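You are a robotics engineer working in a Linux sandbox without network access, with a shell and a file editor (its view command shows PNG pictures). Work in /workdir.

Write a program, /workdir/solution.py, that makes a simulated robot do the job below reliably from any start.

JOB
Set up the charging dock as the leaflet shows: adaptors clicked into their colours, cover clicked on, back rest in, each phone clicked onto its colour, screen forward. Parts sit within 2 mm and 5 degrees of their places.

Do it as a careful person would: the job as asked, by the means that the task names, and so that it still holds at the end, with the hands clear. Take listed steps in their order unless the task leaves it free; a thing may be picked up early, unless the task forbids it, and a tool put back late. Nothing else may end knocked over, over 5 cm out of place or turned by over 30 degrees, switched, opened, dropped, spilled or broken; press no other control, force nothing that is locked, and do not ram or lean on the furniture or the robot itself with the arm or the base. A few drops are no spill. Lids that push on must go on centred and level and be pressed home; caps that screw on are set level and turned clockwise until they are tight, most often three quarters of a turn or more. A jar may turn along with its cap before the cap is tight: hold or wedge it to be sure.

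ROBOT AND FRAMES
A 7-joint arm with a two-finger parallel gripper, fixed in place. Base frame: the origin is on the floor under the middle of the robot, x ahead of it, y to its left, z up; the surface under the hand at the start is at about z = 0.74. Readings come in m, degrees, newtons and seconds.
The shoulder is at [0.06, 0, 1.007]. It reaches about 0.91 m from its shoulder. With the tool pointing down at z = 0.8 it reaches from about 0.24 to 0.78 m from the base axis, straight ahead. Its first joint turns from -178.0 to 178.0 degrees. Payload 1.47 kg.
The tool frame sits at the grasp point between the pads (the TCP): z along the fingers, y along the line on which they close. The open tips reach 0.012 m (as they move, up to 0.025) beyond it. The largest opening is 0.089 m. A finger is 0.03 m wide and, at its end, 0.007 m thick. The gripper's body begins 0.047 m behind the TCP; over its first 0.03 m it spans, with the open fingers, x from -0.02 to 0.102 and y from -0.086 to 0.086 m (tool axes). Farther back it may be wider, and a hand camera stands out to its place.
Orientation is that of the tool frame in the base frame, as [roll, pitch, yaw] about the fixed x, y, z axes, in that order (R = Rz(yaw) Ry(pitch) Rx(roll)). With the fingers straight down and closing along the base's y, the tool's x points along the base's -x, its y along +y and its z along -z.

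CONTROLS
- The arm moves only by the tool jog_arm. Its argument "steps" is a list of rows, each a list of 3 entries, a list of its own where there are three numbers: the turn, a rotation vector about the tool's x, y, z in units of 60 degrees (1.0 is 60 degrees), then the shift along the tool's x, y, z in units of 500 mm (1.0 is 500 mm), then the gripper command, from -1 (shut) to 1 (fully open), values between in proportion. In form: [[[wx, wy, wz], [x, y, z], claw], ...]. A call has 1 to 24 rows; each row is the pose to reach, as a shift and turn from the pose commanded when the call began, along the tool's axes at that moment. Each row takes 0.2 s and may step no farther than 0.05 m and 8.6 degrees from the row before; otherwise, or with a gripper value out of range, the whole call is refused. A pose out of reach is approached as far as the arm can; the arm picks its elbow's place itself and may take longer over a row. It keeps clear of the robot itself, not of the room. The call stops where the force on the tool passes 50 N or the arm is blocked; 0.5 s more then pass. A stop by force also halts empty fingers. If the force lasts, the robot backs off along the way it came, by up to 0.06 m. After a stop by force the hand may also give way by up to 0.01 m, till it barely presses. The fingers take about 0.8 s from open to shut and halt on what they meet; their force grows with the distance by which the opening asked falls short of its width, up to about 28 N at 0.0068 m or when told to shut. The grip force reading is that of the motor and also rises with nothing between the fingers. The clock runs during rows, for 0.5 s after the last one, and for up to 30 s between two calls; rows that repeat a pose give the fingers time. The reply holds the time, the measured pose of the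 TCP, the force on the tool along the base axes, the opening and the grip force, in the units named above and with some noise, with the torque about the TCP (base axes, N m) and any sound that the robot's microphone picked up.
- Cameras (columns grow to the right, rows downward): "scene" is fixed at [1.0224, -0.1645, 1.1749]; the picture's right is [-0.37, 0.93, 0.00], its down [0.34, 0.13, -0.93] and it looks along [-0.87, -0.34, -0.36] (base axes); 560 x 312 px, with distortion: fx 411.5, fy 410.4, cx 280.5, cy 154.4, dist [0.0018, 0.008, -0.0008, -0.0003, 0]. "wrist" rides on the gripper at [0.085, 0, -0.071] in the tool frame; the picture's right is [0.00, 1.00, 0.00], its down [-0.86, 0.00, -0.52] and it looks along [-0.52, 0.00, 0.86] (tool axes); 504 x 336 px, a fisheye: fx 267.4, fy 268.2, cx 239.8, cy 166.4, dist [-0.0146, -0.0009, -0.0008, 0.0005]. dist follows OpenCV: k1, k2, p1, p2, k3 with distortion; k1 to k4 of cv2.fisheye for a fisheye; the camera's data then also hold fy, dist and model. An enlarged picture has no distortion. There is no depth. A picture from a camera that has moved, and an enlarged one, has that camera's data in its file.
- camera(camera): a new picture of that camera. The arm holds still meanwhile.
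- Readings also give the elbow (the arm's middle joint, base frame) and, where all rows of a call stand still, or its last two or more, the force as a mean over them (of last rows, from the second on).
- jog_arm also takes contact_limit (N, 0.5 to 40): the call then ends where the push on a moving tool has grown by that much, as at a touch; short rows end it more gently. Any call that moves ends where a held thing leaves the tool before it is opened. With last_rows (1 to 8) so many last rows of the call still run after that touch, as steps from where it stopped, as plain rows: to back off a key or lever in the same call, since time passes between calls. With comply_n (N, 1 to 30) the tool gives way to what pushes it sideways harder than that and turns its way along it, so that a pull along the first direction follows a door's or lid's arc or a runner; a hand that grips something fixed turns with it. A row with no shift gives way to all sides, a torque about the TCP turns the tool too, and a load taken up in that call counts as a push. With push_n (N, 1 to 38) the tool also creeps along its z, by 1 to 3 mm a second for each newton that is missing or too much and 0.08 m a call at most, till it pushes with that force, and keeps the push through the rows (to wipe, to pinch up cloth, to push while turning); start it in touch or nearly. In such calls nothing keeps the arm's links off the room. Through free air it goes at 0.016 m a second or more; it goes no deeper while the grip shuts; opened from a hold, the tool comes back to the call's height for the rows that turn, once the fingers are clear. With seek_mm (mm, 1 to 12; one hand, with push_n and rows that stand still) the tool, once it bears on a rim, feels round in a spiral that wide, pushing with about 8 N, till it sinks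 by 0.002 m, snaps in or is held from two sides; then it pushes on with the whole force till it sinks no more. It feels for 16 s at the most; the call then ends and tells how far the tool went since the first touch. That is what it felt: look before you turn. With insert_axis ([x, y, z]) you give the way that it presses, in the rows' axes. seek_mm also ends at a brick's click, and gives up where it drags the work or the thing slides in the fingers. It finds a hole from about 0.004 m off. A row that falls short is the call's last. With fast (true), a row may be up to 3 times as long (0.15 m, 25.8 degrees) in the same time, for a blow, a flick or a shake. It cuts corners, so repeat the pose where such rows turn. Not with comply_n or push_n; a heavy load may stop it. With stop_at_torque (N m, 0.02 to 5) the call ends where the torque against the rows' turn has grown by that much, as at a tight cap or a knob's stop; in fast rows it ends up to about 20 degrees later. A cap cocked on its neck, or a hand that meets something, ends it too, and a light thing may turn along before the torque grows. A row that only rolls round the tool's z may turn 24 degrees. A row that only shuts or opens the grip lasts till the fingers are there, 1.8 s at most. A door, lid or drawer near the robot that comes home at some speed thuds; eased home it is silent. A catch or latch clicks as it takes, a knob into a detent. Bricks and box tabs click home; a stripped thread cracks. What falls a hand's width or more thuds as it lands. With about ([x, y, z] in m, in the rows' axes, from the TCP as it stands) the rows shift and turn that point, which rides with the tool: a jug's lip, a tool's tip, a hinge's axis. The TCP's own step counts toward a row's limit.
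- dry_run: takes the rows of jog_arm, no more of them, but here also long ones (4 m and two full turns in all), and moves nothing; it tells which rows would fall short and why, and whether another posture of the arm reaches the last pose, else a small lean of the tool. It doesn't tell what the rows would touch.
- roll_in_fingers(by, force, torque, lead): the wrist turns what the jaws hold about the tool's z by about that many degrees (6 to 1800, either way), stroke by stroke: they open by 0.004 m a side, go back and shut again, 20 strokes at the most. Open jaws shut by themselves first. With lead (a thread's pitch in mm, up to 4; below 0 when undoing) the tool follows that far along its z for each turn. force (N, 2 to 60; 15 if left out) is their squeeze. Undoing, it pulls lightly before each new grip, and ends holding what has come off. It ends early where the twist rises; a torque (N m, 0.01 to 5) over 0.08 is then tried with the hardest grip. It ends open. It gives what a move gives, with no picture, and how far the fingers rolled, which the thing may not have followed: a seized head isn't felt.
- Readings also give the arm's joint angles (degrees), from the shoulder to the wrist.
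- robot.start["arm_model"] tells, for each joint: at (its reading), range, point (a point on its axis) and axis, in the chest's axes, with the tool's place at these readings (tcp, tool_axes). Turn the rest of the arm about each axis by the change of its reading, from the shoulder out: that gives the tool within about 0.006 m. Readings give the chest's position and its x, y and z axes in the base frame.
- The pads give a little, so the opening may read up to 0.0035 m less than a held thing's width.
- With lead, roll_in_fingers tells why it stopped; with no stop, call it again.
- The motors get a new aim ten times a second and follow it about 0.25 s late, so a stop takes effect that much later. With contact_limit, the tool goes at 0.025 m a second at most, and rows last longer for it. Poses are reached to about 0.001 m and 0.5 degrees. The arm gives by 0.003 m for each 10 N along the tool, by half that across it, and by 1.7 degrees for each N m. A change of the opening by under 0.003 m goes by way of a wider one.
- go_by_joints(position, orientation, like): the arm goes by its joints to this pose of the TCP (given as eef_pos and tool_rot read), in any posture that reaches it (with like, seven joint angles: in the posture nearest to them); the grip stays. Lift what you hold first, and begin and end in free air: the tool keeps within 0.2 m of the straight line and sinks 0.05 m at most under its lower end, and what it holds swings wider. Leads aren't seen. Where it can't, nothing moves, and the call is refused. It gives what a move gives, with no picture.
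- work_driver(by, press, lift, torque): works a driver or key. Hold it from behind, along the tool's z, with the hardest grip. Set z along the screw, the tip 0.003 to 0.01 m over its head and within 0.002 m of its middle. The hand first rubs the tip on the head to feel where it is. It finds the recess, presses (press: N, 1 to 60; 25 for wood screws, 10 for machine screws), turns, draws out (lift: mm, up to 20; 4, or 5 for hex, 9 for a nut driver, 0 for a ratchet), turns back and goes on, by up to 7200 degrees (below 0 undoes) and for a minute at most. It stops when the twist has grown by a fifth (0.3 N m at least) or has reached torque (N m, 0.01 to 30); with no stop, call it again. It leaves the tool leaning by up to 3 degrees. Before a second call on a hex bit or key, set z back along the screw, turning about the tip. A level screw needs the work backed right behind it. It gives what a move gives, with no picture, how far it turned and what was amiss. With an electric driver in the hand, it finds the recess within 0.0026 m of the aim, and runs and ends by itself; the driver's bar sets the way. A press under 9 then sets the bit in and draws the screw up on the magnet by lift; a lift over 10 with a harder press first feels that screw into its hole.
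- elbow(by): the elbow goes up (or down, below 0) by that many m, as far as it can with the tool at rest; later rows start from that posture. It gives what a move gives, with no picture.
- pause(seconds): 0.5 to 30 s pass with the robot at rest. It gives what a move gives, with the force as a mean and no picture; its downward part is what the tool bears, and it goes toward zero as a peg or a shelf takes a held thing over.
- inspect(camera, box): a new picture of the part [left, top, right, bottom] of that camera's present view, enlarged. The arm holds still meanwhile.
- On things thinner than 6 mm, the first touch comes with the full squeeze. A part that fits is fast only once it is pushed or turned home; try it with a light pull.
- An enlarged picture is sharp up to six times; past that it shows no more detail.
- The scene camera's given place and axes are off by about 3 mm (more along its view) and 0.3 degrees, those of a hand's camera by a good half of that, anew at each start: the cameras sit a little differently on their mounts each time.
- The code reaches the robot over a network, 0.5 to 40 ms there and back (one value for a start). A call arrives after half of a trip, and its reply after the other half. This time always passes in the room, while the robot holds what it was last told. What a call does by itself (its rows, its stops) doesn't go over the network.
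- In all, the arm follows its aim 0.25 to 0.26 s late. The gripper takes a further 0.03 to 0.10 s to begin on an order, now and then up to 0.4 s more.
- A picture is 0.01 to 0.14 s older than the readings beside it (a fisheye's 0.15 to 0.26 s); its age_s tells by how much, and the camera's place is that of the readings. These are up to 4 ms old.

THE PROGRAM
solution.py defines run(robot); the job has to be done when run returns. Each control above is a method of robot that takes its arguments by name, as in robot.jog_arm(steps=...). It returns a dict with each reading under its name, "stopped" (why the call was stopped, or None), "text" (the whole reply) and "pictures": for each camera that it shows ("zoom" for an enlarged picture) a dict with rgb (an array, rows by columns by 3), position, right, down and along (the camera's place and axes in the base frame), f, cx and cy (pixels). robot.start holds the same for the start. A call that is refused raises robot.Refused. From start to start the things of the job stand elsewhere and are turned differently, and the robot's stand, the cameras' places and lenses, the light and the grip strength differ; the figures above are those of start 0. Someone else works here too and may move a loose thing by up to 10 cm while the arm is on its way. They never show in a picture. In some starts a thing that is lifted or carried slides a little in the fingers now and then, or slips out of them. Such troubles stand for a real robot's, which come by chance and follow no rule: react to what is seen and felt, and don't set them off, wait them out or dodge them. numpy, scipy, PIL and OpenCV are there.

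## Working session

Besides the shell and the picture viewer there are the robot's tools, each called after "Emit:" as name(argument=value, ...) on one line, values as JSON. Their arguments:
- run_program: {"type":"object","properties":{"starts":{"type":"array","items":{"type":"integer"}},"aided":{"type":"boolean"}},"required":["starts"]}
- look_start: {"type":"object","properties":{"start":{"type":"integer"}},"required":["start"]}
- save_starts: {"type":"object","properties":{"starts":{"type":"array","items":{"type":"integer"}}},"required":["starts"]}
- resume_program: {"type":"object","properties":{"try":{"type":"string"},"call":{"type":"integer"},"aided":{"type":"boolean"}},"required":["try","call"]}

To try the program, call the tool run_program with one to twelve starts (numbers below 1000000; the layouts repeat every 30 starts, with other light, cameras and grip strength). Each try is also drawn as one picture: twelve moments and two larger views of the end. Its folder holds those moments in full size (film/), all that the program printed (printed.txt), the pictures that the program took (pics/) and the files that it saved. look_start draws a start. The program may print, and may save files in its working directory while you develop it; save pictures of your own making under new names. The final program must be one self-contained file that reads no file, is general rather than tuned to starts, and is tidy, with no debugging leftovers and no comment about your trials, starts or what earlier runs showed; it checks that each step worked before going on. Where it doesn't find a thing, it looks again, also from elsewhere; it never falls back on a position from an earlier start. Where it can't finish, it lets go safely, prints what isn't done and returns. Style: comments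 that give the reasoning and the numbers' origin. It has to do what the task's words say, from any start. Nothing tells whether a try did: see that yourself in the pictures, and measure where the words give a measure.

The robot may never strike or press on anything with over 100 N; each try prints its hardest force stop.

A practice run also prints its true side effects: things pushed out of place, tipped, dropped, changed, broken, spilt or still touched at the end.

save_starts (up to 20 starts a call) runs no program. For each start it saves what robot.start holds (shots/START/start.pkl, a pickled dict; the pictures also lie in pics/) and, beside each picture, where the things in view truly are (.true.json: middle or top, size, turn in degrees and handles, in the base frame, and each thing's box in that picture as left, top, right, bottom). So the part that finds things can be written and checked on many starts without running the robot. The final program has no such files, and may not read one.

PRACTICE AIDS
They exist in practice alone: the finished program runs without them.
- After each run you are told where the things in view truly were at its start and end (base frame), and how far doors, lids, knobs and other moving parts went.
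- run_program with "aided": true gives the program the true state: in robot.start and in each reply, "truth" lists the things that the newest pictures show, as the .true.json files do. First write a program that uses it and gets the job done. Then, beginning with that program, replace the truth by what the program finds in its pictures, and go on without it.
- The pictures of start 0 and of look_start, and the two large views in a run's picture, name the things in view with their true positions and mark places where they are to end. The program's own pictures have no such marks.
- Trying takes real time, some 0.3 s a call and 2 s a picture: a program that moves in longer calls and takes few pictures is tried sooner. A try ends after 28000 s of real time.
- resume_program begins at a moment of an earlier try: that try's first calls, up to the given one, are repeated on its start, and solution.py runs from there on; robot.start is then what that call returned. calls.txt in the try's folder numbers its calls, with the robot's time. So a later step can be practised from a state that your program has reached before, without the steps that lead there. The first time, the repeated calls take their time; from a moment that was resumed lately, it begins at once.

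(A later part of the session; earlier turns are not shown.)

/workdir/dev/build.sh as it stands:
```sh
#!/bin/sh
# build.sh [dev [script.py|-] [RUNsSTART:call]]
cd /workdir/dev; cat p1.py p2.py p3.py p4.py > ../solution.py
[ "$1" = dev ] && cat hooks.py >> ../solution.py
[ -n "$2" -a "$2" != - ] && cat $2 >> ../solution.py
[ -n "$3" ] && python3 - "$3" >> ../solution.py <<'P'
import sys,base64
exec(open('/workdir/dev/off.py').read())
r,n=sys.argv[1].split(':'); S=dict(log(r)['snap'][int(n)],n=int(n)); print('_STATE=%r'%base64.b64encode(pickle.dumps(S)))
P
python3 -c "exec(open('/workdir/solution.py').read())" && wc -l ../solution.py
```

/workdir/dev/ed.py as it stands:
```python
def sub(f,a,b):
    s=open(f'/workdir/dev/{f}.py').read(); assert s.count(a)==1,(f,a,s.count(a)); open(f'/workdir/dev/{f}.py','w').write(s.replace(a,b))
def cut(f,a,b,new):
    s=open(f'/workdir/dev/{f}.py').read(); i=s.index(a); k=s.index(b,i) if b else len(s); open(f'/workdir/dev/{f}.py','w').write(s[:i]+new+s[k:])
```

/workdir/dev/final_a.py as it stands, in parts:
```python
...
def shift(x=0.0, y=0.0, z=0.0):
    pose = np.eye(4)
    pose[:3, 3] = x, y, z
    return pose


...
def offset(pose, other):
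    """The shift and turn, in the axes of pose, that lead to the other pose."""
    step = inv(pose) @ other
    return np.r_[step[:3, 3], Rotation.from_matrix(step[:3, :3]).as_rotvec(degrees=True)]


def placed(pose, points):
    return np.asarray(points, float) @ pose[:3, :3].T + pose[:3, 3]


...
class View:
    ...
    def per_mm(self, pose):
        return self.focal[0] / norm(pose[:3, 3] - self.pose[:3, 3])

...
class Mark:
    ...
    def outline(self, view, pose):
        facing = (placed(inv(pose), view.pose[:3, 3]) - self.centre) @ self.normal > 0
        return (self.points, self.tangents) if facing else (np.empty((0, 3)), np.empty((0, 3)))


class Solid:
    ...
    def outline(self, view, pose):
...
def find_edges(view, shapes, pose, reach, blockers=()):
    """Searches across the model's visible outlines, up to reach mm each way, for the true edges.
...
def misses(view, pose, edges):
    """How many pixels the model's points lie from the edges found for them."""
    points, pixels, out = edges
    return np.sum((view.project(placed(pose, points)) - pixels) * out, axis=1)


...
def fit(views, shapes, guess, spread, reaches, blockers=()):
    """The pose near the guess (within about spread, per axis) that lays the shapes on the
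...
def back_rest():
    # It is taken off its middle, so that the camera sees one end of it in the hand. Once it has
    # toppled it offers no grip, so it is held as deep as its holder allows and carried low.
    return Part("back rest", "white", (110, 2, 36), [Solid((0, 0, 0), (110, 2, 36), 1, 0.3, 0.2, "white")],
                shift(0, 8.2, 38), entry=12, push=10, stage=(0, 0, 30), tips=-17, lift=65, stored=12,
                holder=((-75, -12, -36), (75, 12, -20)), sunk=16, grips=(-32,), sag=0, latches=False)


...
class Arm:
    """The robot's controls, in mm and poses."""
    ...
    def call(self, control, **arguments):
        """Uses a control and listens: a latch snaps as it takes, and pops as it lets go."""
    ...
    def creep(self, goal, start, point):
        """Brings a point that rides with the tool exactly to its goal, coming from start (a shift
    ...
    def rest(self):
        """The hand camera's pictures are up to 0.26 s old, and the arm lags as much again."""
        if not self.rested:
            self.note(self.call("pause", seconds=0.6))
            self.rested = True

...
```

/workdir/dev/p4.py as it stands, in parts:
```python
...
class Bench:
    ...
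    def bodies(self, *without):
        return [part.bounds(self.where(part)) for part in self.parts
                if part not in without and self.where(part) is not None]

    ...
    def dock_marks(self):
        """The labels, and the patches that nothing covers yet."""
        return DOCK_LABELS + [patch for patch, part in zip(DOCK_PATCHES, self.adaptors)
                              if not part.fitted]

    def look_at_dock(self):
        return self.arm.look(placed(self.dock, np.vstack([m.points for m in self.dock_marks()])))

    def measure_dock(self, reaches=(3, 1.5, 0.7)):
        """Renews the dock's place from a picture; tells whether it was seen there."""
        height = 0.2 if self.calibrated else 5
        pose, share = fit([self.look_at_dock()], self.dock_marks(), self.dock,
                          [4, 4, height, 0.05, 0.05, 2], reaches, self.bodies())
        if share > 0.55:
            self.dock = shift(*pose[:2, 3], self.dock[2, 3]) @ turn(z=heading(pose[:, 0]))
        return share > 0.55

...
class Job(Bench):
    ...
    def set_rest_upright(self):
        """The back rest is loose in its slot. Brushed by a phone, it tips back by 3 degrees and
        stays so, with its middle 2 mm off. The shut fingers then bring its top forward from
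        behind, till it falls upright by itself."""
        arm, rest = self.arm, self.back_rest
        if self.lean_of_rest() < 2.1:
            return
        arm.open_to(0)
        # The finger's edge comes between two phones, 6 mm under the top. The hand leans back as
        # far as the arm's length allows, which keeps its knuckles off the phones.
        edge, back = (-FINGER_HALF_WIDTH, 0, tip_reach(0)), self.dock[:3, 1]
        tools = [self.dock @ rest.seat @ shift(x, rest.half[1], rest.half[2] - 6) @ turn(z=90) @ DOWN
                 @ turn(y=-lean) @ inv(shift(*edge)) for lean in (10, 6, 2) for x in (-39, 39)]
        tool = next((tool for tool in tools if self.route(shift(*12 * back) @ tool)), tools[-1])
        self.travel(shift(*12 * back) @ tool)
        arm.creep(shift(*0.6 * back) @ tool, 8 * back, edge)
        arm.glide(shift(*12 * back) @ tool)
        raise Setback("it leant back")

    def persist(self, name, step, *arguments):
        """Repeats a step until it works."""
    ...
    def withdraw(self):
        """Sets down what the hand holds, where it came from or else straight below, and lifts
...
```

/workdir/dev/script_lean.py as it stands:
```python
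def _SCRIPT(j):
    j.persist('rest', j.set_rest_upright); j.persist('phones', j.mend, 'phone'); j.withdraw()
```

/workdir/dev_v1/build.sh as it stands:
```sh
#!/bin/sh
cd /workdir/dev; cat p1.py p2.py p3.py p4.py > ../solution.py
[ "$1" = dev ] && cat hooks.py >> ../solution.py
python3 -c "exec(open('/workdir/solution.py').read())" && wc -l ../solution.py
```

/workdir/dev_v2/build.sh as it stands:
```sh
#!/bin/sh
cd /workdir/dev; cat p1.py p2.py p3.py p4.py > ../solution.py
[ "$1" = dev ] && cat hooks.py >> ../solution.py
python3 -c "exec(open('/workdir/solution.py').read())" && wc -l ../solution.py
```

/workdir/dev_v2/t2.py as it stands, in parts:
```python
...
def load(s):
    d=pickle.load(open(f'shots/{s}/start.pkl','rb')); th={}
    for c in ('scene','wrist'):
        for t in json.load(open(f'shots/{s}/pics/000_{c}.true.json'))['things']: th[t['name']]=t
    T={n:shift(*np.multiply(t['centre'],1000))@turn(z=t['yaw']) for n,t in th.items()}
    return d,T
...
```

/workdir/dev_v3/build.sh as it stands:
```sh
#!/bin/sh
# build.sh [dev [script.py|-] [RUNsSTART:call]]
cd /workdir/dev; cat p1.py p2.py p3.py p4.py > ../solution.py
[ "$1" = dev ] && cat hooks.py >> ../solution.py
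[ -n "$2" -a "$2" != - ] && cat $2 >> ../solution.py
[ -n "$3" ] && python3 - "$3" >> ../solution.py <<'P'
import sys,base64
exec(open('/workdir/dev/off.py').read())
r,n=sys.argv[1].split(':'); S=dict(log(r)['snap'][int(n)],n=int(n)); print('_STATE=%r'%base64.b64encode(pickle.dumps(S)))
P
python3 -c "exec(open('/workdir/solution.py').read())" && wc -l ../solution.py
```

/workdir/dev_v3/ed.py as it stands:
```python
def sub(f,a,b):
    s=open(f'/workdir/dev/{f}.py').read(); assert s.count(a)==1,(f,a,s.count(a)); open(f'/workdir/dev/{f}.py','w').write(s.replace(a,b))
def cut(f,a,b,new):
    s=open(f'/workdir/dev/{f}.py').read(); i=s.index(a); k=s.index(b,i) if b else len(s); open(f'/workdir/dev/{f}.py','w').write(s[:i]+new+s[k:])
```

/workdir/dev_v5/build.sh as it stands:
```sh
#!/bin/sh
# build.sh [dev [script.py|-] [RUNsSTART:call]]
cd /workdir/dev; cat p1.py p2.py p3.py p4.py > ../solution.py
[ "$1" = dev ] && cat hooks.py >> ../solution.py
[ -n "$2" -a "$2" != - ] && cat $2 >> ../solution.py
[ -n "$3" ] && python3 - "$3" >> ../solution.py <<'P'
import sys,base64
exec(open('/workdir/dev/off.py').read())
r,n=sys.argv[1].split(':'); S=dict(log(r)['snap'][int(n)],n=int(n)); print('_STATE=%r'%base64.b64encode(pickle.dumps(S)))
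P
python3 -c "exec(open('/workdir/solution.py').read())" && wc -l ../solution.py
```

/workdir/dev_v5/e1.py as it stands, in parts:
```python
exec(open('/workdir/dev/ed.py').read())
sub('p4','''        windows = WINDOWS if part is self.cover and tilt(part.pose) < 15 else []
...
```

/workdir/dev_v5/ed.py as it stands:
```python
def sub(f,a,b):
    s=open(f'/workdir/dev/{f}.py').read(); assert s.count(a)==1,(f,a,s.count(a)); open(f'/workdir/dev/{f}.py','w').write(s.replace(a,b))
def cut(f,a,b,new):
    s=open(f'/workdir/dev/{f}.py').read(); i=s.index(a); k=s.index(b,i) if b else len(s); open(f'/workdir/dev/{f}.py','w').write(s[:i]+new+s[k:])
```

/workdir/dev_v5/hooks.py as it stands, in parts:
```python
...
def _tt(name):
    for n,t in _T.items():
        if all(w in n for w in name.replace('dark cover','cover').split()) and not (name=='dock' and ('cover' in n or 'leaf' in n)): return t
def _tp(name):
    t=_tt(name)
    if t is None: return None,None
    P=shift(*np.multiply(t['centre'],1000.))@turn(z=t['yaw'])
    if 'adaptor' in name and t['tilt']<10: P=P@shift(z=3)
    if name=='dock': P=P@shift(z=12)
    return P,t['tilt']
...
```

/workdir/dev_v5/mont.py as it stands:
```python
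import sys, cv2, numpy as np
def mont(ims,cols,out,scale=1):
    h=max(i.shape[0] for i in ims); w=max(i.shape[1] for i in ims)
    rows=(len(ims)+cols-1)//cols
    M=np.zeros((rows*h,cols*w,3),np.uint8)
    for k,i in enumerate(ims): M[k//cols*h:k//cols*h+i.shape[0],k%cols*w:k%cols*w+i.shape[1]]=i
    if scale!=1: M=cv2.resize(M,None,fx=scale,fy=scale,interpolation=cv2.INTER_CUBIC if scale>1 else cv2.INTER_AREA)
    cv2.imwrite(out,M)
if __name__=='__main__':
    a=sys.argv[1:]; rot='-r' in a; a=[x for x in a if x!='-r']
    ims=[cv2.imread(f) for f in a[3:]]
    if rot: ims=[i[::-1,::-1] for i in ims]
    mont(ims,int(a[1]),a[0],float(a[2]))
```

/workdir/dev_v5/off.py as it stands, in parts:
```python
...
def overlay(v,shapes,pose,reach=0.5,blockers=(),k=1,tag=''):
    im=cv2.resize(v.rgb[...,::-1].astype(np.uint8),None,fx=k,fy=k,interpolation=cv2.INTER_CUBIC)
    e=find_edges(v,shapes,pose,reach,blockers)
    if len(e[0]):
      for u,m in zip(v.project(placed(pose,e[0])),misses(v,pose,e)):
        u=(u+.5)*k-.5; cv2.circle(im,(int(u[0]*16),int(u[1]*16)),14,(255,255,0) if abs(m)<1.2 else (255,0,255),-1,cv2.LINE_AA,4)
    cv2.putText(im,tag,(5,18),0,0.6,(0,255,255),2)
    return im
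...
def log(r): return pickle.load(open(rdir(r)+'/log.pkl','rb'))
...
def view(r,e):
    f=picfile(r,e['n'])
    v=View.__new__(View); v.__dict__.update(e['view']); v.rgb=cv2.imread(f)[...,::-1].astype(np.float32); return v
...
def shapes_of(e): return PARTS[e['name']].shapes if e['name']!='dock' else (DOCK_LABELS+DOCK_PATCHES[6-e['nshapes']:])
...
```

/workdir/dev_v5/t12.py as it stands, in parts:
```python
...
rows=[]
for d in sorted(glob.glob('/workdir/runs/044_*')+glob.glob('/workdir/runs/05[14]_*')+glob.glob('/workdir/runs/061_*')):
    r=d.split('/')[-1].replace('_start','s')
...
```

View /workdir/dev/ends066.png

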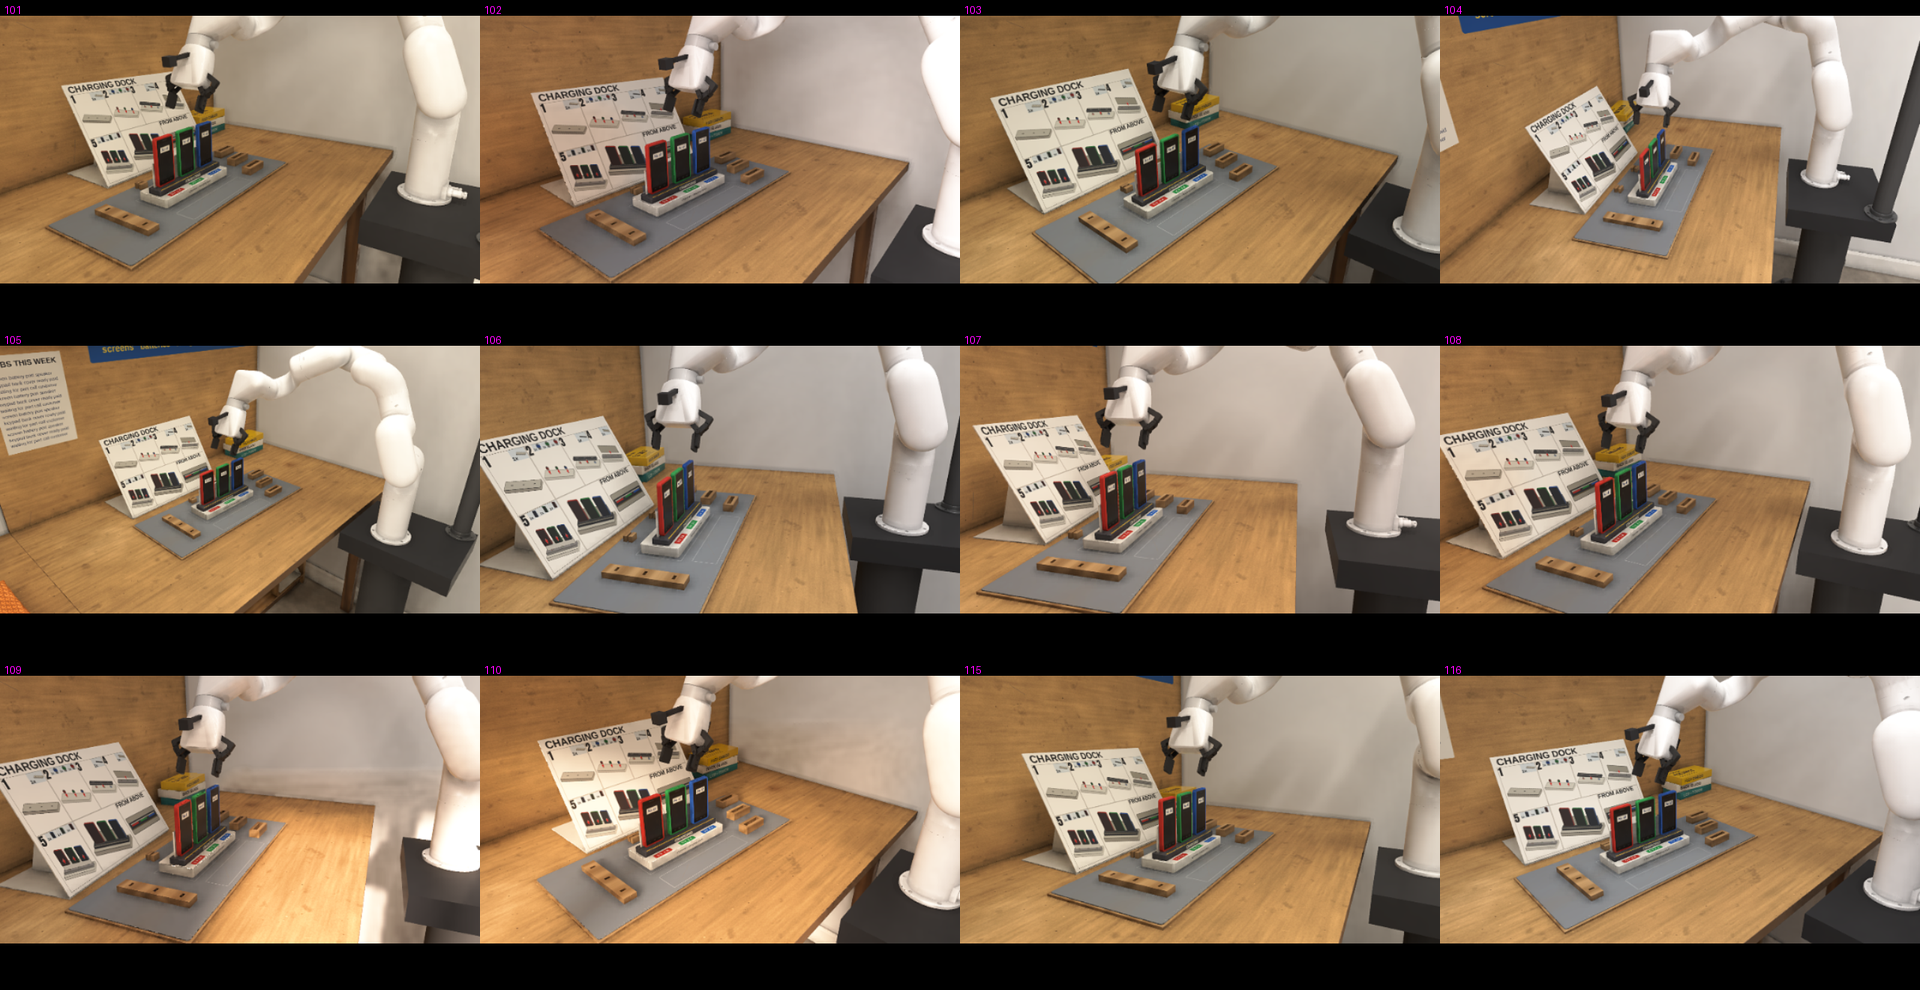

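```bash
cd /workdir; ls runs/066_start109/pics | grep png | tr '\n' ' '; python3 - <<'E'
from PIL import Image, ImageDraw
import glob
fs=['/workdir/runs/066_start102/pics/%s.png'%n for n in ('265_zoom','268_zoom','269_zoom','276_wrist','280_zoom','283_zoom','296_zoom','297_zoom')]
W=Image.new('RGB',(4*420,2*420))
for k,f in enumerate(fs):
    im=Image.open(f).convert('RGB'); im.thumbnail((420,420)); ImageDraw.Draw(im).text((4,4),f[-13:],fill=(255,0,255)); W.paste(im,(k%4*420,k//4*420))
W.save('/workdir/dev/b.png')
E
```

```text
000_scene.png 000_wrist.png 001_scene.png 011_wrist.png 012_zoom.png 015_zoom.png 020_zoom.png 025_zoom.png 030_wrist.png 031_zoom.png 032_zoom.png 033_zoom.png 034_zoom.png 035_zoom.png 036_zoom.png 041_wrist.png 042_zoom.png 043_zoom.png 050_wrist.png 057_zoom.png 070_zoom.png 076_zoom.png 077_zoom.png 101_zoom.png 116_zoom.png 125_zoom.png 126_zoom.png 150_zoom.png 164_zoom.png 173_zoom.png 174_zoom.png 197_zoom.png 211_zoom.png 220_zoom.png 221_zoom.png 248_zoom.png 258_zoom.png 262_zoom.png 263_zoom.png 282_zoom.png 295_zoom.png 302_zoom.png 303_zoom.png 324_zoom.png 334_zoom.png 337_zoom.png 346_zoom.png 347_zoom.png 366_zoom.png 377_zoom.png 385_zoom.png 386_zoom.png 407_zoom.png 408_zoom.png 
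```

View /workdir/dev/b.png

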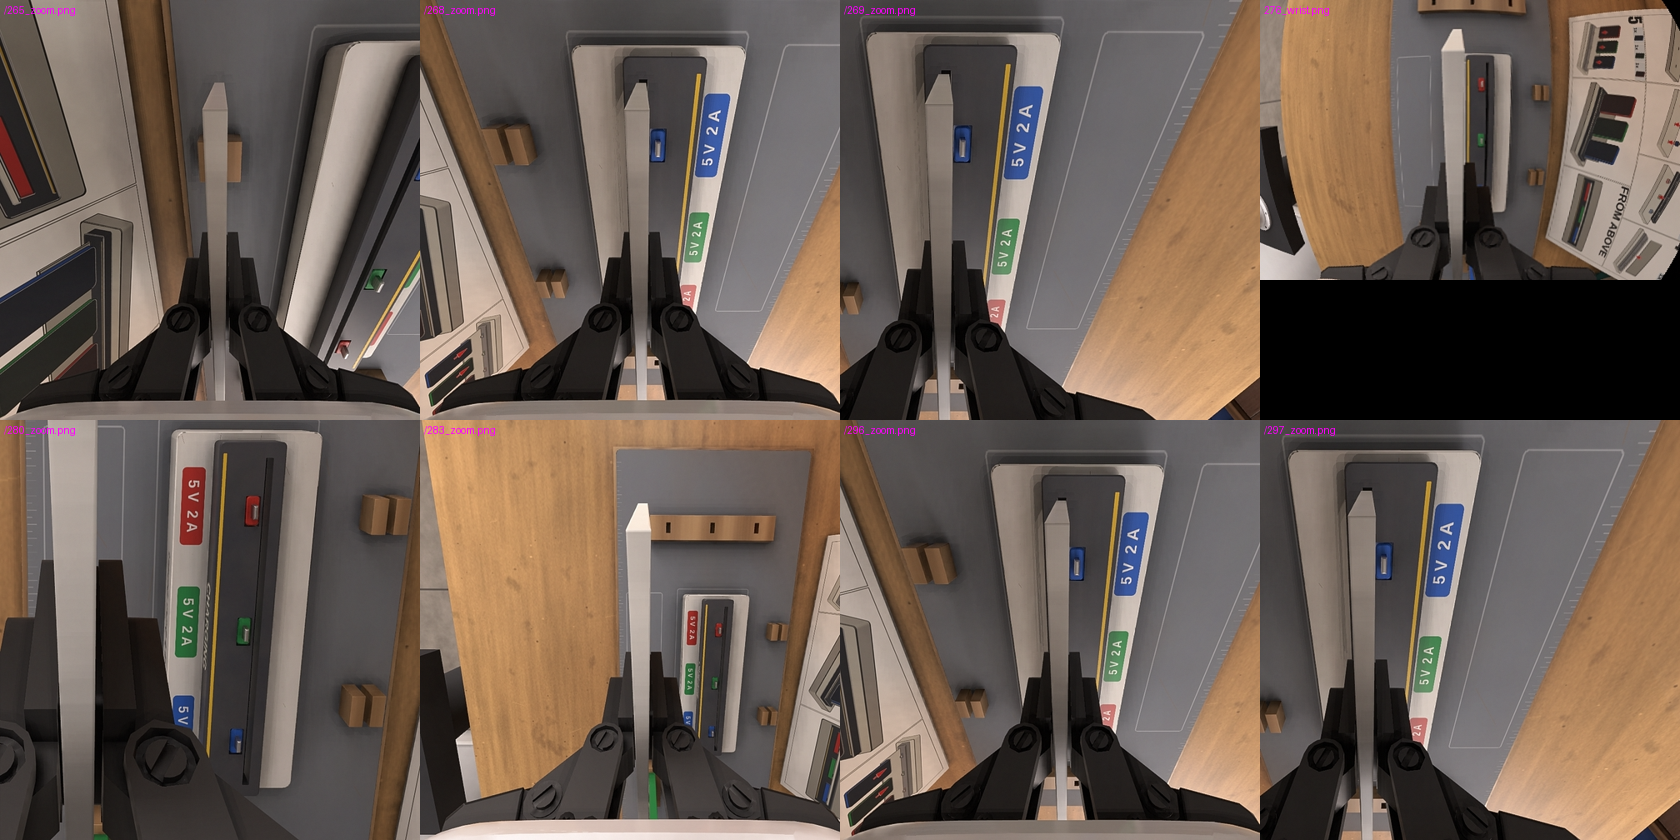

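```bash
cd /workdir; cat dev/off.py; cat > dev/t13.py <<'E'
exec(open('/workdir/dev/off.py').read())
import collections
S=collections.defaultdict(list)
for d in sorted(glob.glob('/workdir/runs/05[14]_*')+glob.glob('/workdir/runs/061_*')):
    r=d.split('/')[-1].replace('_start','s'); L=log(r)
    for e in L['fits']:
        if e['who']=='measure_dock':
            s=L['snap'].get(e['n']-1) or {}
            S[(s.get('held') or 'none').split()[-1]].append((round(float(e['share']),2),r,e['n']))
for k,v in S.items(): print(k,len(v),sorted(v)[:9])
E
python3 dev/t13.py
```

```text
import sys,pickle,glob,json,time; sys.path.insert(0,'/workdir/dev')
exec(''.join(open(f'/workdir/dev/p{i}.py').read() for i in (1,2,3,4)))
from mont import mont
np.set_printoptions(precision=2,suppress=True,linewidth=170,legacy='1.25')
def toolof(p,rot):
    T=shift(*np.multiply(p,1000)); T[:3,:3]=Rotation.from_euler('xyz',rot,degrees=True).as_matrix(); return T
def overlay(v,shapes,pose,reach=0.5,blockers=(),k=1,tag=''):
    im=cv2.resize(v.rgb[...,::-1].astype(np.uint8),None,fx=k,fy=k,interpolation=cv2.INTER_CUBIC)
    e=find_edges(v,shapes,pose,reach,blockers)
    if len(e[0]):
      for u,m in zip(v.project(placed(pose,e[0])),misses(v,pose,e)):
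        u=(u+.5)*k-.5; cv2.circle(im,(int(u[0]*16),int(u[1]*16)),14,(255,255,0) if abs(m)<1.2 else (255,0,255),-1,cv2.LINE_AA,4)
    cv2.putText(im,tag,(5,18),0,0.6,(0,255,255),2)
    return im
def rdir(r):
    r=str(r).split('s'); return glob.glob(f'/workdir/runs/{int(r[0]):03d}_start'+(r[1] if r[1:] else '*'))[0]
import functools
@functools.cache
def log(r): return pickle.load(open(rdir(r)+'/log.pkl','rb'))
def picfile(r,n):
    fs=sorted((x for x in glob.glob(rdir(r)+'/pics/*.png') if '/000_' not in x),key=lambda x:int(x.split('/')[-1].split('_')[0]))
    ns=[l['n'] for l in log(r)['looks']]; return fs[len(fs)-len(ns):][ns.index(int(n))]
def view(r,e):
    f=picfile(r,e['n'])
    v=View.__new__(View); v.__dict__.update(e['view']); v.rgb=cv2.imread(f)[...,::-1].astype(np.float32); return v
PARTS={p.name:p for p in [*map(adaptor,SOCKETS),cover(),back_rest(),*map(phone,SOCKETS)]}
def shapes_of(e): return PARTS[e['name']].shapes if e['name']!='dock' else (DOCK_LABELS+DOCK_PATCHES[6-e['nshapes']:])
def tpose(T,name):
    for n,t in T.items():
        if all(w in n for w in name.split()) and not (name=='dock' and ('cover' in n or 'leaf' in n)):
            P=shift(*np.multiply(t['centre'],1000.))@turn(z=t['yaw'])
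            return P@shift(z=3 if 'adaptor' in n else 12 if name=='dock' else 0)
class Fake(Arm):
    def __init__(s,st):
        s.note(st); s.shoulder=np.multiply(st['chest position'],1000)+[60,0,0]; s.lens=st['pictures']['wrist']; s.mount=inv(s.tool)@View(s.lens).given; s.legs=0
    def follow(s,tools,**o):
        for t in tools:
            st=offset(s.tool,t); assert norm(st[:3])<50 and norm(st[3:])<8.6,st
            s.tool=t; s.joints[6]=s.polar(t,s.joints[6])[3]
        s.legs+=1; s.near=min(getattr(s,'near',999),s.polar(s.tool)[0]); return True
    def untwist(s): pass
    def open_to(s,o): s.opening=o
def job(r,n):
    import copy
    S=copy.deepcopy(log(r)['snap'][n]); j=Job(Fake(pickle.load(open(f'/workdir/shots/{int(r.split("s")[1])%30}/start.pkl','rb')))); j.arm.mount=S['mount']
    j.dock,j.board,j.calibrated,j.hold=S['dock'],S['board'],S['calibrated'],S['hold']; j.grip=S['grip'] and Grip(**S['grip'])
    for p in j.parts:
        p.__dict__.update(S['parts'][p.name]); p.grip=p.grip and Grip(**p.grip)
        if p.name==S['held']: j.held=p
    return j
def views_of(r,ns):
    L={l['n']:l for l in log(r)['looks']}; return [view(r,L[n]) for n in ns]
none 107 [(0.91, '054s39', 271), (0.98, '051s18', 107), (1.0, '051s15', 7), (1.0, '051s15', 374), (1.0, '051s16', 8), (1.0, '051s16', 375), (1.0, '051s17', 6), (1.0, '051s17', 372), (1.0, '051s18', 7)]
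adaptor 108 [(0.82, '054s48', 65), (0.93, '051s26', 209), (0.93, '061s52', 64), (0.94, '051s22', 62), (0.94, '054s46', 62), (0.95, '051s18', 63), (0.96, '051s15', 67), (0.96, '051s15', 155), (0.96, '051s17', 151)]
cover 37 [(1.0, '051s15', 196), (1.0, '051s16', 189), (1.0, '051s17', 198), (1.0, '051s18', 371), (1.0, '051s19', 204), (1.0, '051s20', 234), (1.0, '051s21', 188), (1.0, '051s22', 194), (1.0, '051s23', 190)]
rest 36 [(0.73, '061s49', 248), (0.73, '061s59', 232), (0.76, '061s56', 226), (0.85, '061s54', 270), (0.92, '061s60', 295), (0.93, '061s66', 238), (0.99, '051s19', 245), (1.0, '051s15', 240), (1.0, '051s16', 232)]
phone 104 [(0.95, '054s48', 357), (0.96, '054s43', 352), (0.96, '061s51', 335), (0.97, '054s38', 305), (0.98, '051s24', 334), (0.98, '054s48', 316), (0.99, '051s15', 314), (0.99, '054s46', 300), (0.99, '061s57', 304)]
```

```bash
cd /workdir; cat runs/066_start102/pics/269_zoom.json; cat > dev/t14.py <<'E'
exec(open('/workdir/dev/off.py').read())
ims=[]
for r,n in (('061s49',248),('061s59',232),('061s56',226),('061s54',270),('061s60',295),('061s66',238)):
    e=[e for e in log(r)['fits'] if e['n']==n and e['who']=='measure_dock'][0]; v=view(r,e)
    ims.append(overlay(v,shapes_of(e),e['pose'],0.7,e['blockers'],1,f"{r} {e['share']:.2f}"))
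    ed=find_edges(v,shapes_of(e),e['pose'],.7,e['blockers']); m=misses(v,e['pose'],ed); out=ed[2]
    sides = np.abs(out @ np.linalg.eigh(out.T @ out)[1][:, 1]) > 0.7
    print(r,offset(e['true'][0],e['pose']).round(2),'per_mm',round(v.per_mm(e['pose']),2),'cross',m[~sides].round(1),ed[0][~sides][:,0].round(0),'sides',(abs(m[sides])<1).mean().round(2),sides.sum())
cv2.imwrite('/workdir/dev/b.png',np.vstack([np.hstack(ims[:3]),np.hstack(ims[3:])]))
E
python3 dev/t14.py
```

```text
{"position": [0.6568, 0.0834, 0.917], "right": [-1.0, -0.0041, 0.0026], "down": [-0.0022, 0.8536, 0.5208], "along": [-0.0044, 0.5208, -0.8536], "f": 310.3, "cx": 128.2, "cy": 255.1, "age_s": 0.224}061s49 [-0.45  0.   -0.92 -0.    0.   -0.18] per_mm 1.72 cross [-0.  -0.  -0.  -0.  -0.  -0.1 -0.1 -0.1 -0.1 -0.1 -0.1 -0.1 -0.1 -0.1 -0.1 -0.1 -0.2 -0.1 -0.2 -0.2] [ 25.  25.  25.  25.  25. -25. -25. -25. -25. -25. 103. 103. 103. 103. 103.  53.  53.  53.  53.  53.] sides 0.72 83
061s59 [-0.03  0.12  0.13 -0.    0.   -0.02] per_mm 1.73 cross [-0.1 -0.1 -0.1 -0.1 -0.1 -0.1 -0.1 -0.1 -0.2 -0.2 -0.2 -0.2 -0.2 -0.2 -0.2  0.   0.   0.  -0.  -0.1] [ -53.  -53.  -53.  -53.  -53. -103. -103. -103. -103. -103.   25.   25.   25.   25.   25.  -25.  -25.  -25.  -25.  -25.] sides 0.83 82
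061s56 [-0.39  0.03 -0.9  -0.    0.    0.09] per_mm 1.71 cross [-0.2 -0.1 -0.1 -0.1 -0.1 -0.1 -0.1 -0.1 -0.1 -0.1 -0.  -0.  -0.   0.   0.  -0.1 -0.1 -0.1 -0.1 -0.1] [ 25.  25.  25.  25.  25. -25. -25. -25. -25. -25. 103. 103. 103. 103. 103.  53.  53.  53.  53.  53.] sides 0.78 82
061s54 [ 0.27 -0.11 -0.38 -0.   -0.    0.16] per_mm 1.67 cross [-0.1 -0.1 -0.1 -0.1 -0.1 -0.1 -0.2 -0.2 -0.2 -0.3 -0.2 -0.2 -0.2 -0.2 -0.2  0.1  0.1  0.1  0.1  0.1] [ -53.  -53.  -53.  -53.  -53. -103. -103. -103. -103. -103.   25.   25.   25.   25.   25.  -25.  -25.  -25.  -25.  -25.] sides 0.95 84
061s60 [0.26 0.19 0.22 0.   0.   0.05] per_mm 1.73 cross [-0.1 -0.1 -0.1 -0.1 -0.   0.1  0.1  0.1  0.1  0.   0.1  0.1  0.1  0.1  0.1 -0.  -0.  -0.   0.  -0. ] [ 25.  25.  25.  25.  25. -25. -25. -25. -25. -25. 103. 103. 103. 103. 103.  53.  53.  53.  53.  53.] sides 0.98 84
061s66 [-0.16  0.15 -0.61  0.    0.   -0.03] per_mm 1.74 cross [-0.1 -0.1 -0.1 -0.1 -0.1 -0.  -0.  -0.  -0.  -0.  -0.  -0.  -0.  -0.  -0.  -0.1 -0.1 -0.1 -0.1 -0.1] [ 25.  25.  25.  25.  25. -25. -25. -25. -25. -25. 103. 103. 103. 103. 103.  53.  53.  53.  53.  53.] sides 0.77 84
```

View /workdir/dev/b.png

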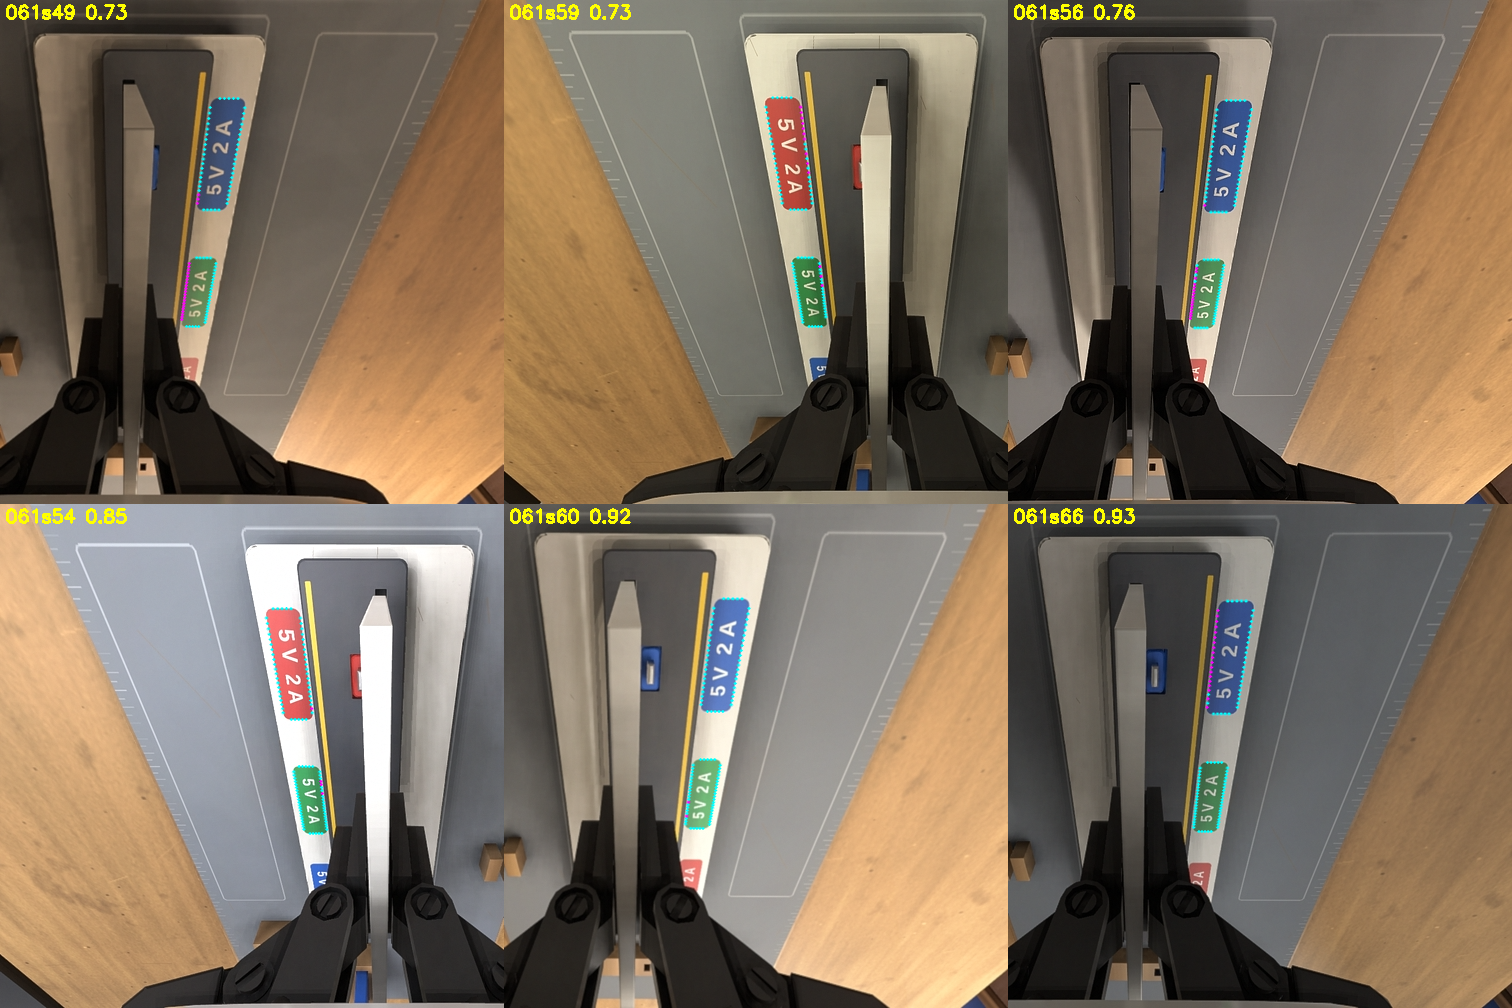

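```bash
cd /workdir; cat > dev/t15.py <<'E'
exec(open('/workdir/dev/off.py').read())
import collections
S=collections.defaultdict(list)
for d in sorted(glob.glob('/workdir/runs/054_*')+glob.glob('/workdir/runs/061_*')):
    r=d.split('/')[-1].replace('_start','s'); L=log(r)
    for e in L['fits']:
        if e['who']=='measure_dock' and e['spread'][2]<1:
            s=L['snap'].get(e['n']-1) or {}; v=view(r,e); row=[]
            for g in (0,1.5):
                p,sh=fit([v],shapes_of(e),e['guess'],e['spread'],e['reaches'],[(a,h+g) for a,h in e['blockers']])
                row+=[sh,*offset(e['true'][0],p)[[0,1,5]]]
            S[(s.get('held') or 'none').split()[-1]].append(row)
for k,v in S.items():
    v=np.array(v); print(k,len(v),'min share',np.sort(v[:,0])[:4],np.sort(v[:,4])[:4],'rms',np.sqrt((v**2).mean(0))[[1,2,3,5,6,7]],'max',abs(v).max(0)[[1,2,3,5,6,7]])
E
python3 dev/t15.py; python3 - <<'E'
from PIL import Image, ImageDraw
import json
fs=['/workdir/runs/066_start109/pics/%s.png'%n for n in ('324_zoom','334_zoom','337_zoom','346_zoom')]
W=Image.new('RGB',(4*420,420))
for k,f in enumerate(fs):
    im=Image.open(f).convert('RGB'); im.thumbnail((420,420)); ImageDraw.Draw(im).text((4,4),f[-13:],fill=(255,0,255)); W.paste(im,(k%4*420,k//4*420)); print(json.load(open(f[:-3]+'json')))
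W.save('/workdir/dev/b.png')
E
```

```text
none 53 min share [0.91 1.   1.   1.  ] [0.91 1.   1.   1.  ] rms [0.27 0.29 0.12 0.27 0.3  0.12] max [0.84 0.66 0.22 0.84 0.73 0.24]
adaptor 72 min share [0.82 0.93 0.94 0.96] [0.84 0.95 0.96 0.96] rms [0.23 0.27 0.12 0.23 0.27 0.12] max [0.51 0.88 0.31 0.51 0.88 0.31]
cover 25 min share [1. 1. 1. 1.] [1. 1. 1. 1.] rms [0.3  0.22 0.12 0.3  0.22 0.12] max [0.56 0.51 0.28 0.56 0.51 0.28]
rest 23 min share [0.73 0.73 0.76 0.85] [1. 1. 1. 1.] rms [0.32 0.19 0.11 0.34 0.19 0.11] max [0.72 0.49 0.26 0.7  0.44 0.31]
phone 70 min share [0.95 0.96 0.96 0.97] [1. 1. 1. 1.] rms [0.19 0.24 0.11 0.19 0.24 0.11] max [0.42 0.74 0.34 0.43 0.74 0.36]
{'position': [0.5599, 0.0895, 0.9864], 'right': [1.0, 0.0008, -0.0086], 'down': [0.0051, -0.8565, 0.516], 'along': [-0.0069, -0.5161, -0.8565], 'f': 662.8, 'cx': 248.2, 'cy': 285.4, 'age_s': 0.203}
{'position': [0.5597, 0.0916, 0.9707], 'right': [1.0, 0.0014, -0.0054], 'down': [0.004, -0.8557, 0.5175], 'along': [-0.0039, -0.5175, -0.8557], 'f': 387.7, 'cx': 254.9, 'cy': 170.3, 'age_s': 0.177}
{'position': [0.56, 0.0918, 0.9956], 'right': [1.0, 0.001, -0.0054], 'down': [0.0037, -0.8559, 0.5172], 'along': [-0.0042, -0.5172, -0.8558], 'f': 506.0, 'cx': 253.9, 'cy': 206.4, 'age_s': 0.197}
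{'position': [0.6351, 0.2867, 1.0095], 'right': [1.0, 0.002, 0.0009], 'down': [0.0012, -0.855, 0.5187], 'along': [0.0018, -0.5187, -0.855], 'f': 503.5, 'cx': 255.1, 'cy': 206.6, 'age_s': 0.18}
```

View /workdir/dev/b.png

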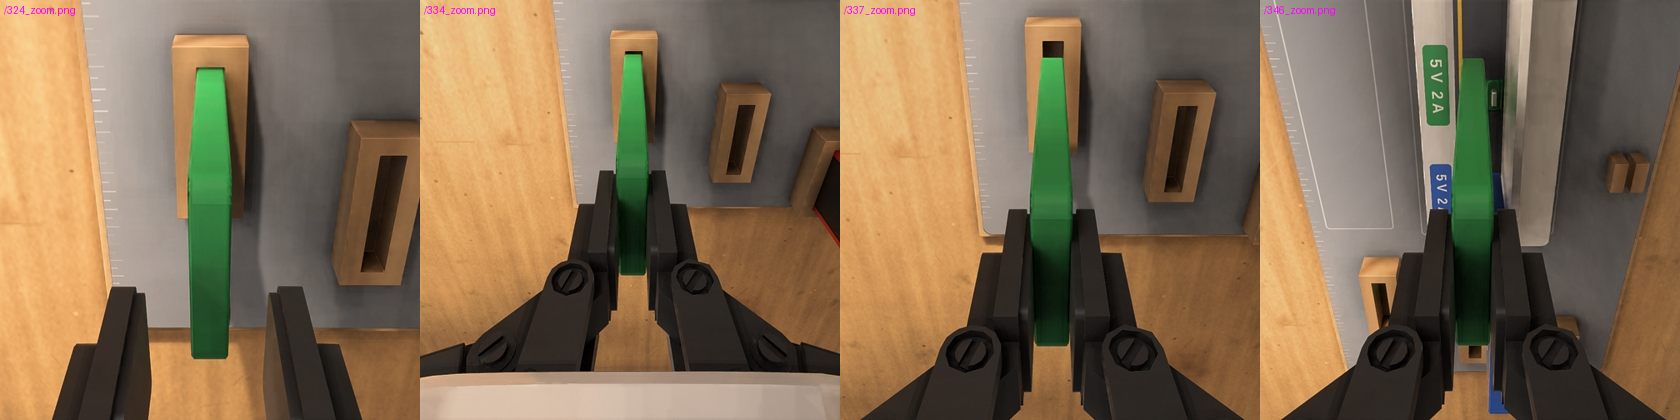

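```bash
cd /workdir; python3 - <<'E'
exec(open('dev/ed.py').read())
sub('p4','''        pose, share = fit([self.look_at_dock()], self.dock_marks(), self.dock,
                          [4, 4, height, 0.05, 0.05, 2], reaches, self.bodies())
''','''        # An edge that a part all but hides blurs with that part's outline.
        blockers = [(at, half + 1.5) for at, half in self.bodies()]
        pose, share = fit([self.look_at_dock()], self.dock_marks(), self.dock,
                          [4, 4, height, 0.05, 0.05, 2], reaches, blockers)
''')
sub('p4','''        arm.creep(shift(*0.6 * back) @ tool, 8 * back, edge)
''','''        arm.creep(shift(*0.6 * back) @ tool, 8 * back, edge)
        arm.rest()
''')
E
sh dev/build.sh dev script_lean.py 061s58:365
```

```text
1722 ../solution.py
```

Emit:
resume_program(try="061_start58", call=365, aided=true)

```text
start 58: the program ran to its end; ended at 522 s after 46 calls; force stops 0; side effects: none; picture: runs/067_start58/film.png
truly, at the start (base frame, m): white back rest middle [0.3, -0.646, 0.784], turned -180.0 degrees; red adaptor middle [0.515, -0.598, 0.766], turned -180.0 degrees; green adaptor middle [0.515, -0.478, 0.766], turned 180.0 degrees; blue adaptor middle [0.515, -0.538, 0.766], turned -180.0 degrees; dark dock cover middle [0.178, -0.388, 0.753], turned -16.0 degrees; red cased phone middle [0.031, -0.616, 0.812], turned -180.0 degrees; green cased phone middle [0.105, -0.46, 0.812], turned -180.0 degrees; blue cased phone middle [0.068, -0.538, 0.812], turned -180.0 degrees; white charging dock middle [0.3, -0.548, 0.76], turned -180.0 degrees; grey work board middle [0.3, -0.538, 0.755], turned -180.0 degrees
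truly, at the end (base frame, m): white back rest middle [0.3, -0.556, 0.81], turned -180.0 degrees; dark dock cover middle [0.3, -0.546, 0.779], turned -180.0 degrees; red cased phone middle [0.378, -0.548, 0.847], turned 180.0 degrees; green cased phone middle [0.3, -0.548, 0.847], turned 180.0 degrees; blue cased phone middle [0.222, -0.548, 0.847], turned 180.0 degrees; white charging dock middle [0.3, -0.548, 0.76], turned -180.0 degrees; grey work board middle [0.3, -0.538, 0.755], turned -180.0 degrees; dock leaflet middle [0.328, -0.811, 0.873], turned -179.0 degrees
lean 3.3
rest, attempt 1: it leant back
lean 4.3
rest, attempt 2: it leant back
lean 0.8
calls 411 real 62
```

```bash
cd /workdir; cat > dev/script_lean2.py <<'E'
def _SCRIPT(j):
    jog=Arm.jog
    def traced(s,tools,**o):
        jog(s,tools,**o)
        s.call('camera',camera='scene')
        seat=j.dock@j.back_rest.seat
        e=placed(inv(seat),placed(s.tool,(-15,0,25)))
        t=_tt('back rest')
        print(f'  [{_N[0]}] edge',e.round(1).tolist(),'F',(j.dock[:3,:3].T@s.force).round(1).tolist(),'w',round(s.opening,1),'rest',offset(seat,_tp('back rest')[0]).round(1)[:3].tolist(),t['tilt'])
    Arm.jog=traced
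    j.persist('rest', j.set_rest_upright); j.persist('phones', j.mend, 'phone'); j.withdraw()
E
sh dev/build.sh dev script_lean2.py 061s58:365; cat runs/067_start58/log.txt; tail -46 runs/067_start58/calls.txt | tr '\n' ';'
```

```text
1731 ../solution.py
  [370] measure_dock dock share 1.00 d [0.5, -0.1, -0.0, 0.0, -0.0, 0.0] TRUE-ERR [0.3, -0.0, 0.7, 0.0, -0.0, -0.0] tilt 0
[371] lean 3.3 TRUE-ERR [0.3, -1.8, 0.7, 0.0, 0.0, -0.0] tilt 2
lean 3.3
    [381] creep True [-0.0, -0.3, -0.1] [0.0, -0.0, 0.3]
rest, attempt 1: it leant back
  [389] measure_dock dock share 1.00 d [-0.3, -0.0, 0.0, 0.0, -0.0, 0.1] TRUE-ERR [0.0, -0.0, 0.7, 0.0, -0.0, 0.0] tilt 0
[390] lean 4.3 TRUE-ERR [0.0, -1.8, 0.7, 0.0, 0.0, 0.0] tilt 3
lean 4.3
    [401] creep True [-0.3, 0.4, 0.4] [0.2, -0.1, 0.0]
rest, attempt 2: it leant back
  [409] measure_dock dock share 1.00 d [0.3, -0.0, 0.0, 0.0, -0.0, -0.0] TRUE-ERR [0.3, -0.1, 0.7, 0.0, -0.0, -0.0] tilt 0
[410] lean 0.8 TRUE-ERR [0.3, 0.1, 0.7, 0.0, 0.0, -0.0] tilt 0
lean 0.8
calls 411 real 62
366 470.4 s pause;367 471.2 s jog_arm;368 472.5 s jog_arm;369 473.7 s pause;370 473.7 s inspect;371 473.8 s inspect;372 475.4 s jog_arm;373 478.6 s jog_arm;374 480.8 s jog_arm;375 482.1 s jog_arm;376 482.8 s jog_arm;377 483.6 s jog_arm;378 484.3 s jog_arm;379 485.1 s jog_arm;380 485.8 s jog_arm;381 486.6 s jog_arm;382 487.7 s pause;383 488.5 s jog_arm;384 490.0 s jog_arm;385 492.3 s jog_arm;386 494.5 s jog_arm;387 496.0 s jog_arm;388 497.2 s pause;389 497.2 s inspect;390 497.3 s inspect;391 498.9 s jog_arm;392 502.2 s jog_arm;393 504.3 s jog_arm;394 505.6 s jog_arm;395 506.4 s jog_arm;396 507.1 s jog_arm;397 507.9 s jog_arm;398 508.6 s jog_arm;399 509.4 s jog_arm;400 510.1 s jog_arm;401 510.9 s jog_arm;402 512.0 s pause;403 512.8 s jog_arm;404 514.2 s jog_arm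;405 516.6 s jog_arm;406 518.7 s jog_arm;407 520.3 s jog_arm;408 521.4 s pause;409 521.5 s inspect;410 521.6 s inspect;411 522.3 s jog_arm;
```

Emit:
resume_program(try="061_start58", call=365, aided=true)

```text
start 58: the program ran to its end; ended at 550 s after 118 calls; force stops 0; side effects: none; picture: runs/068_start58/film.png
truly, at the start (base frame, m): white back rest middle [0.3, -0.646, 0.784], turned -180.0 degrees; red adaptor middle [0.515, -0.598, 0.766], turned -180.0 degrees; green adaptor middle [0.515, -0.478, 0.766], turned 180.0 degrees; blue adaptor middle [0.515, -0.538, 0.766], turned -180.0 degrees; dark dock cover middle [0.178, -0.388, 0.753], turned -16.0 degrees; red cased phone middle [0.031, -0.616, 0.812], turned -180.0 degrees; green cased phone middle [0.105, -0.46, 0.812], turned -180.0 degrees; blue cased phone middle [0.068, -0.538, 0.812], turned -180.0 degrees; white charging dock middle [0.3, -0.548, 0.76], turned -180.0 degrees; grey work board middle [0.3, -0.538, 0.755], turned -180.0 degrees
truly, at the end (base frame, m): white back rest middle [0.3, -0.556, 0.81], turned -180.0 degrees; dark dock cover middle [0.3, -0.546, 0.779], turned -180.0 degrees; red cased phone middle [0.378, -0.548, 0.847], turned 180.0 degrees; green cased phone middle [0.3, -0.548, 0.847], turned 180.0 degrees; blue cased phone middle [0.222, -0.548, 0.847], turned 180.0 degrees; white charging dock middle [0.3, -0.548, 0.76], turned -180.0 degrees; grey work board middle [0.3, -0.538, 0.755], turned -180.0 degrees; dock leaflet middle [0.328, -0.811, 0.873], turned -179.0 degrees
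lean 3.2
rest, attempt 1: it leant back
lean 4.4
rest, attempt 2: it leant back
lean 4.8
rest, attempt 3: it leant back
lean 0.5
calls 483 real 130
```

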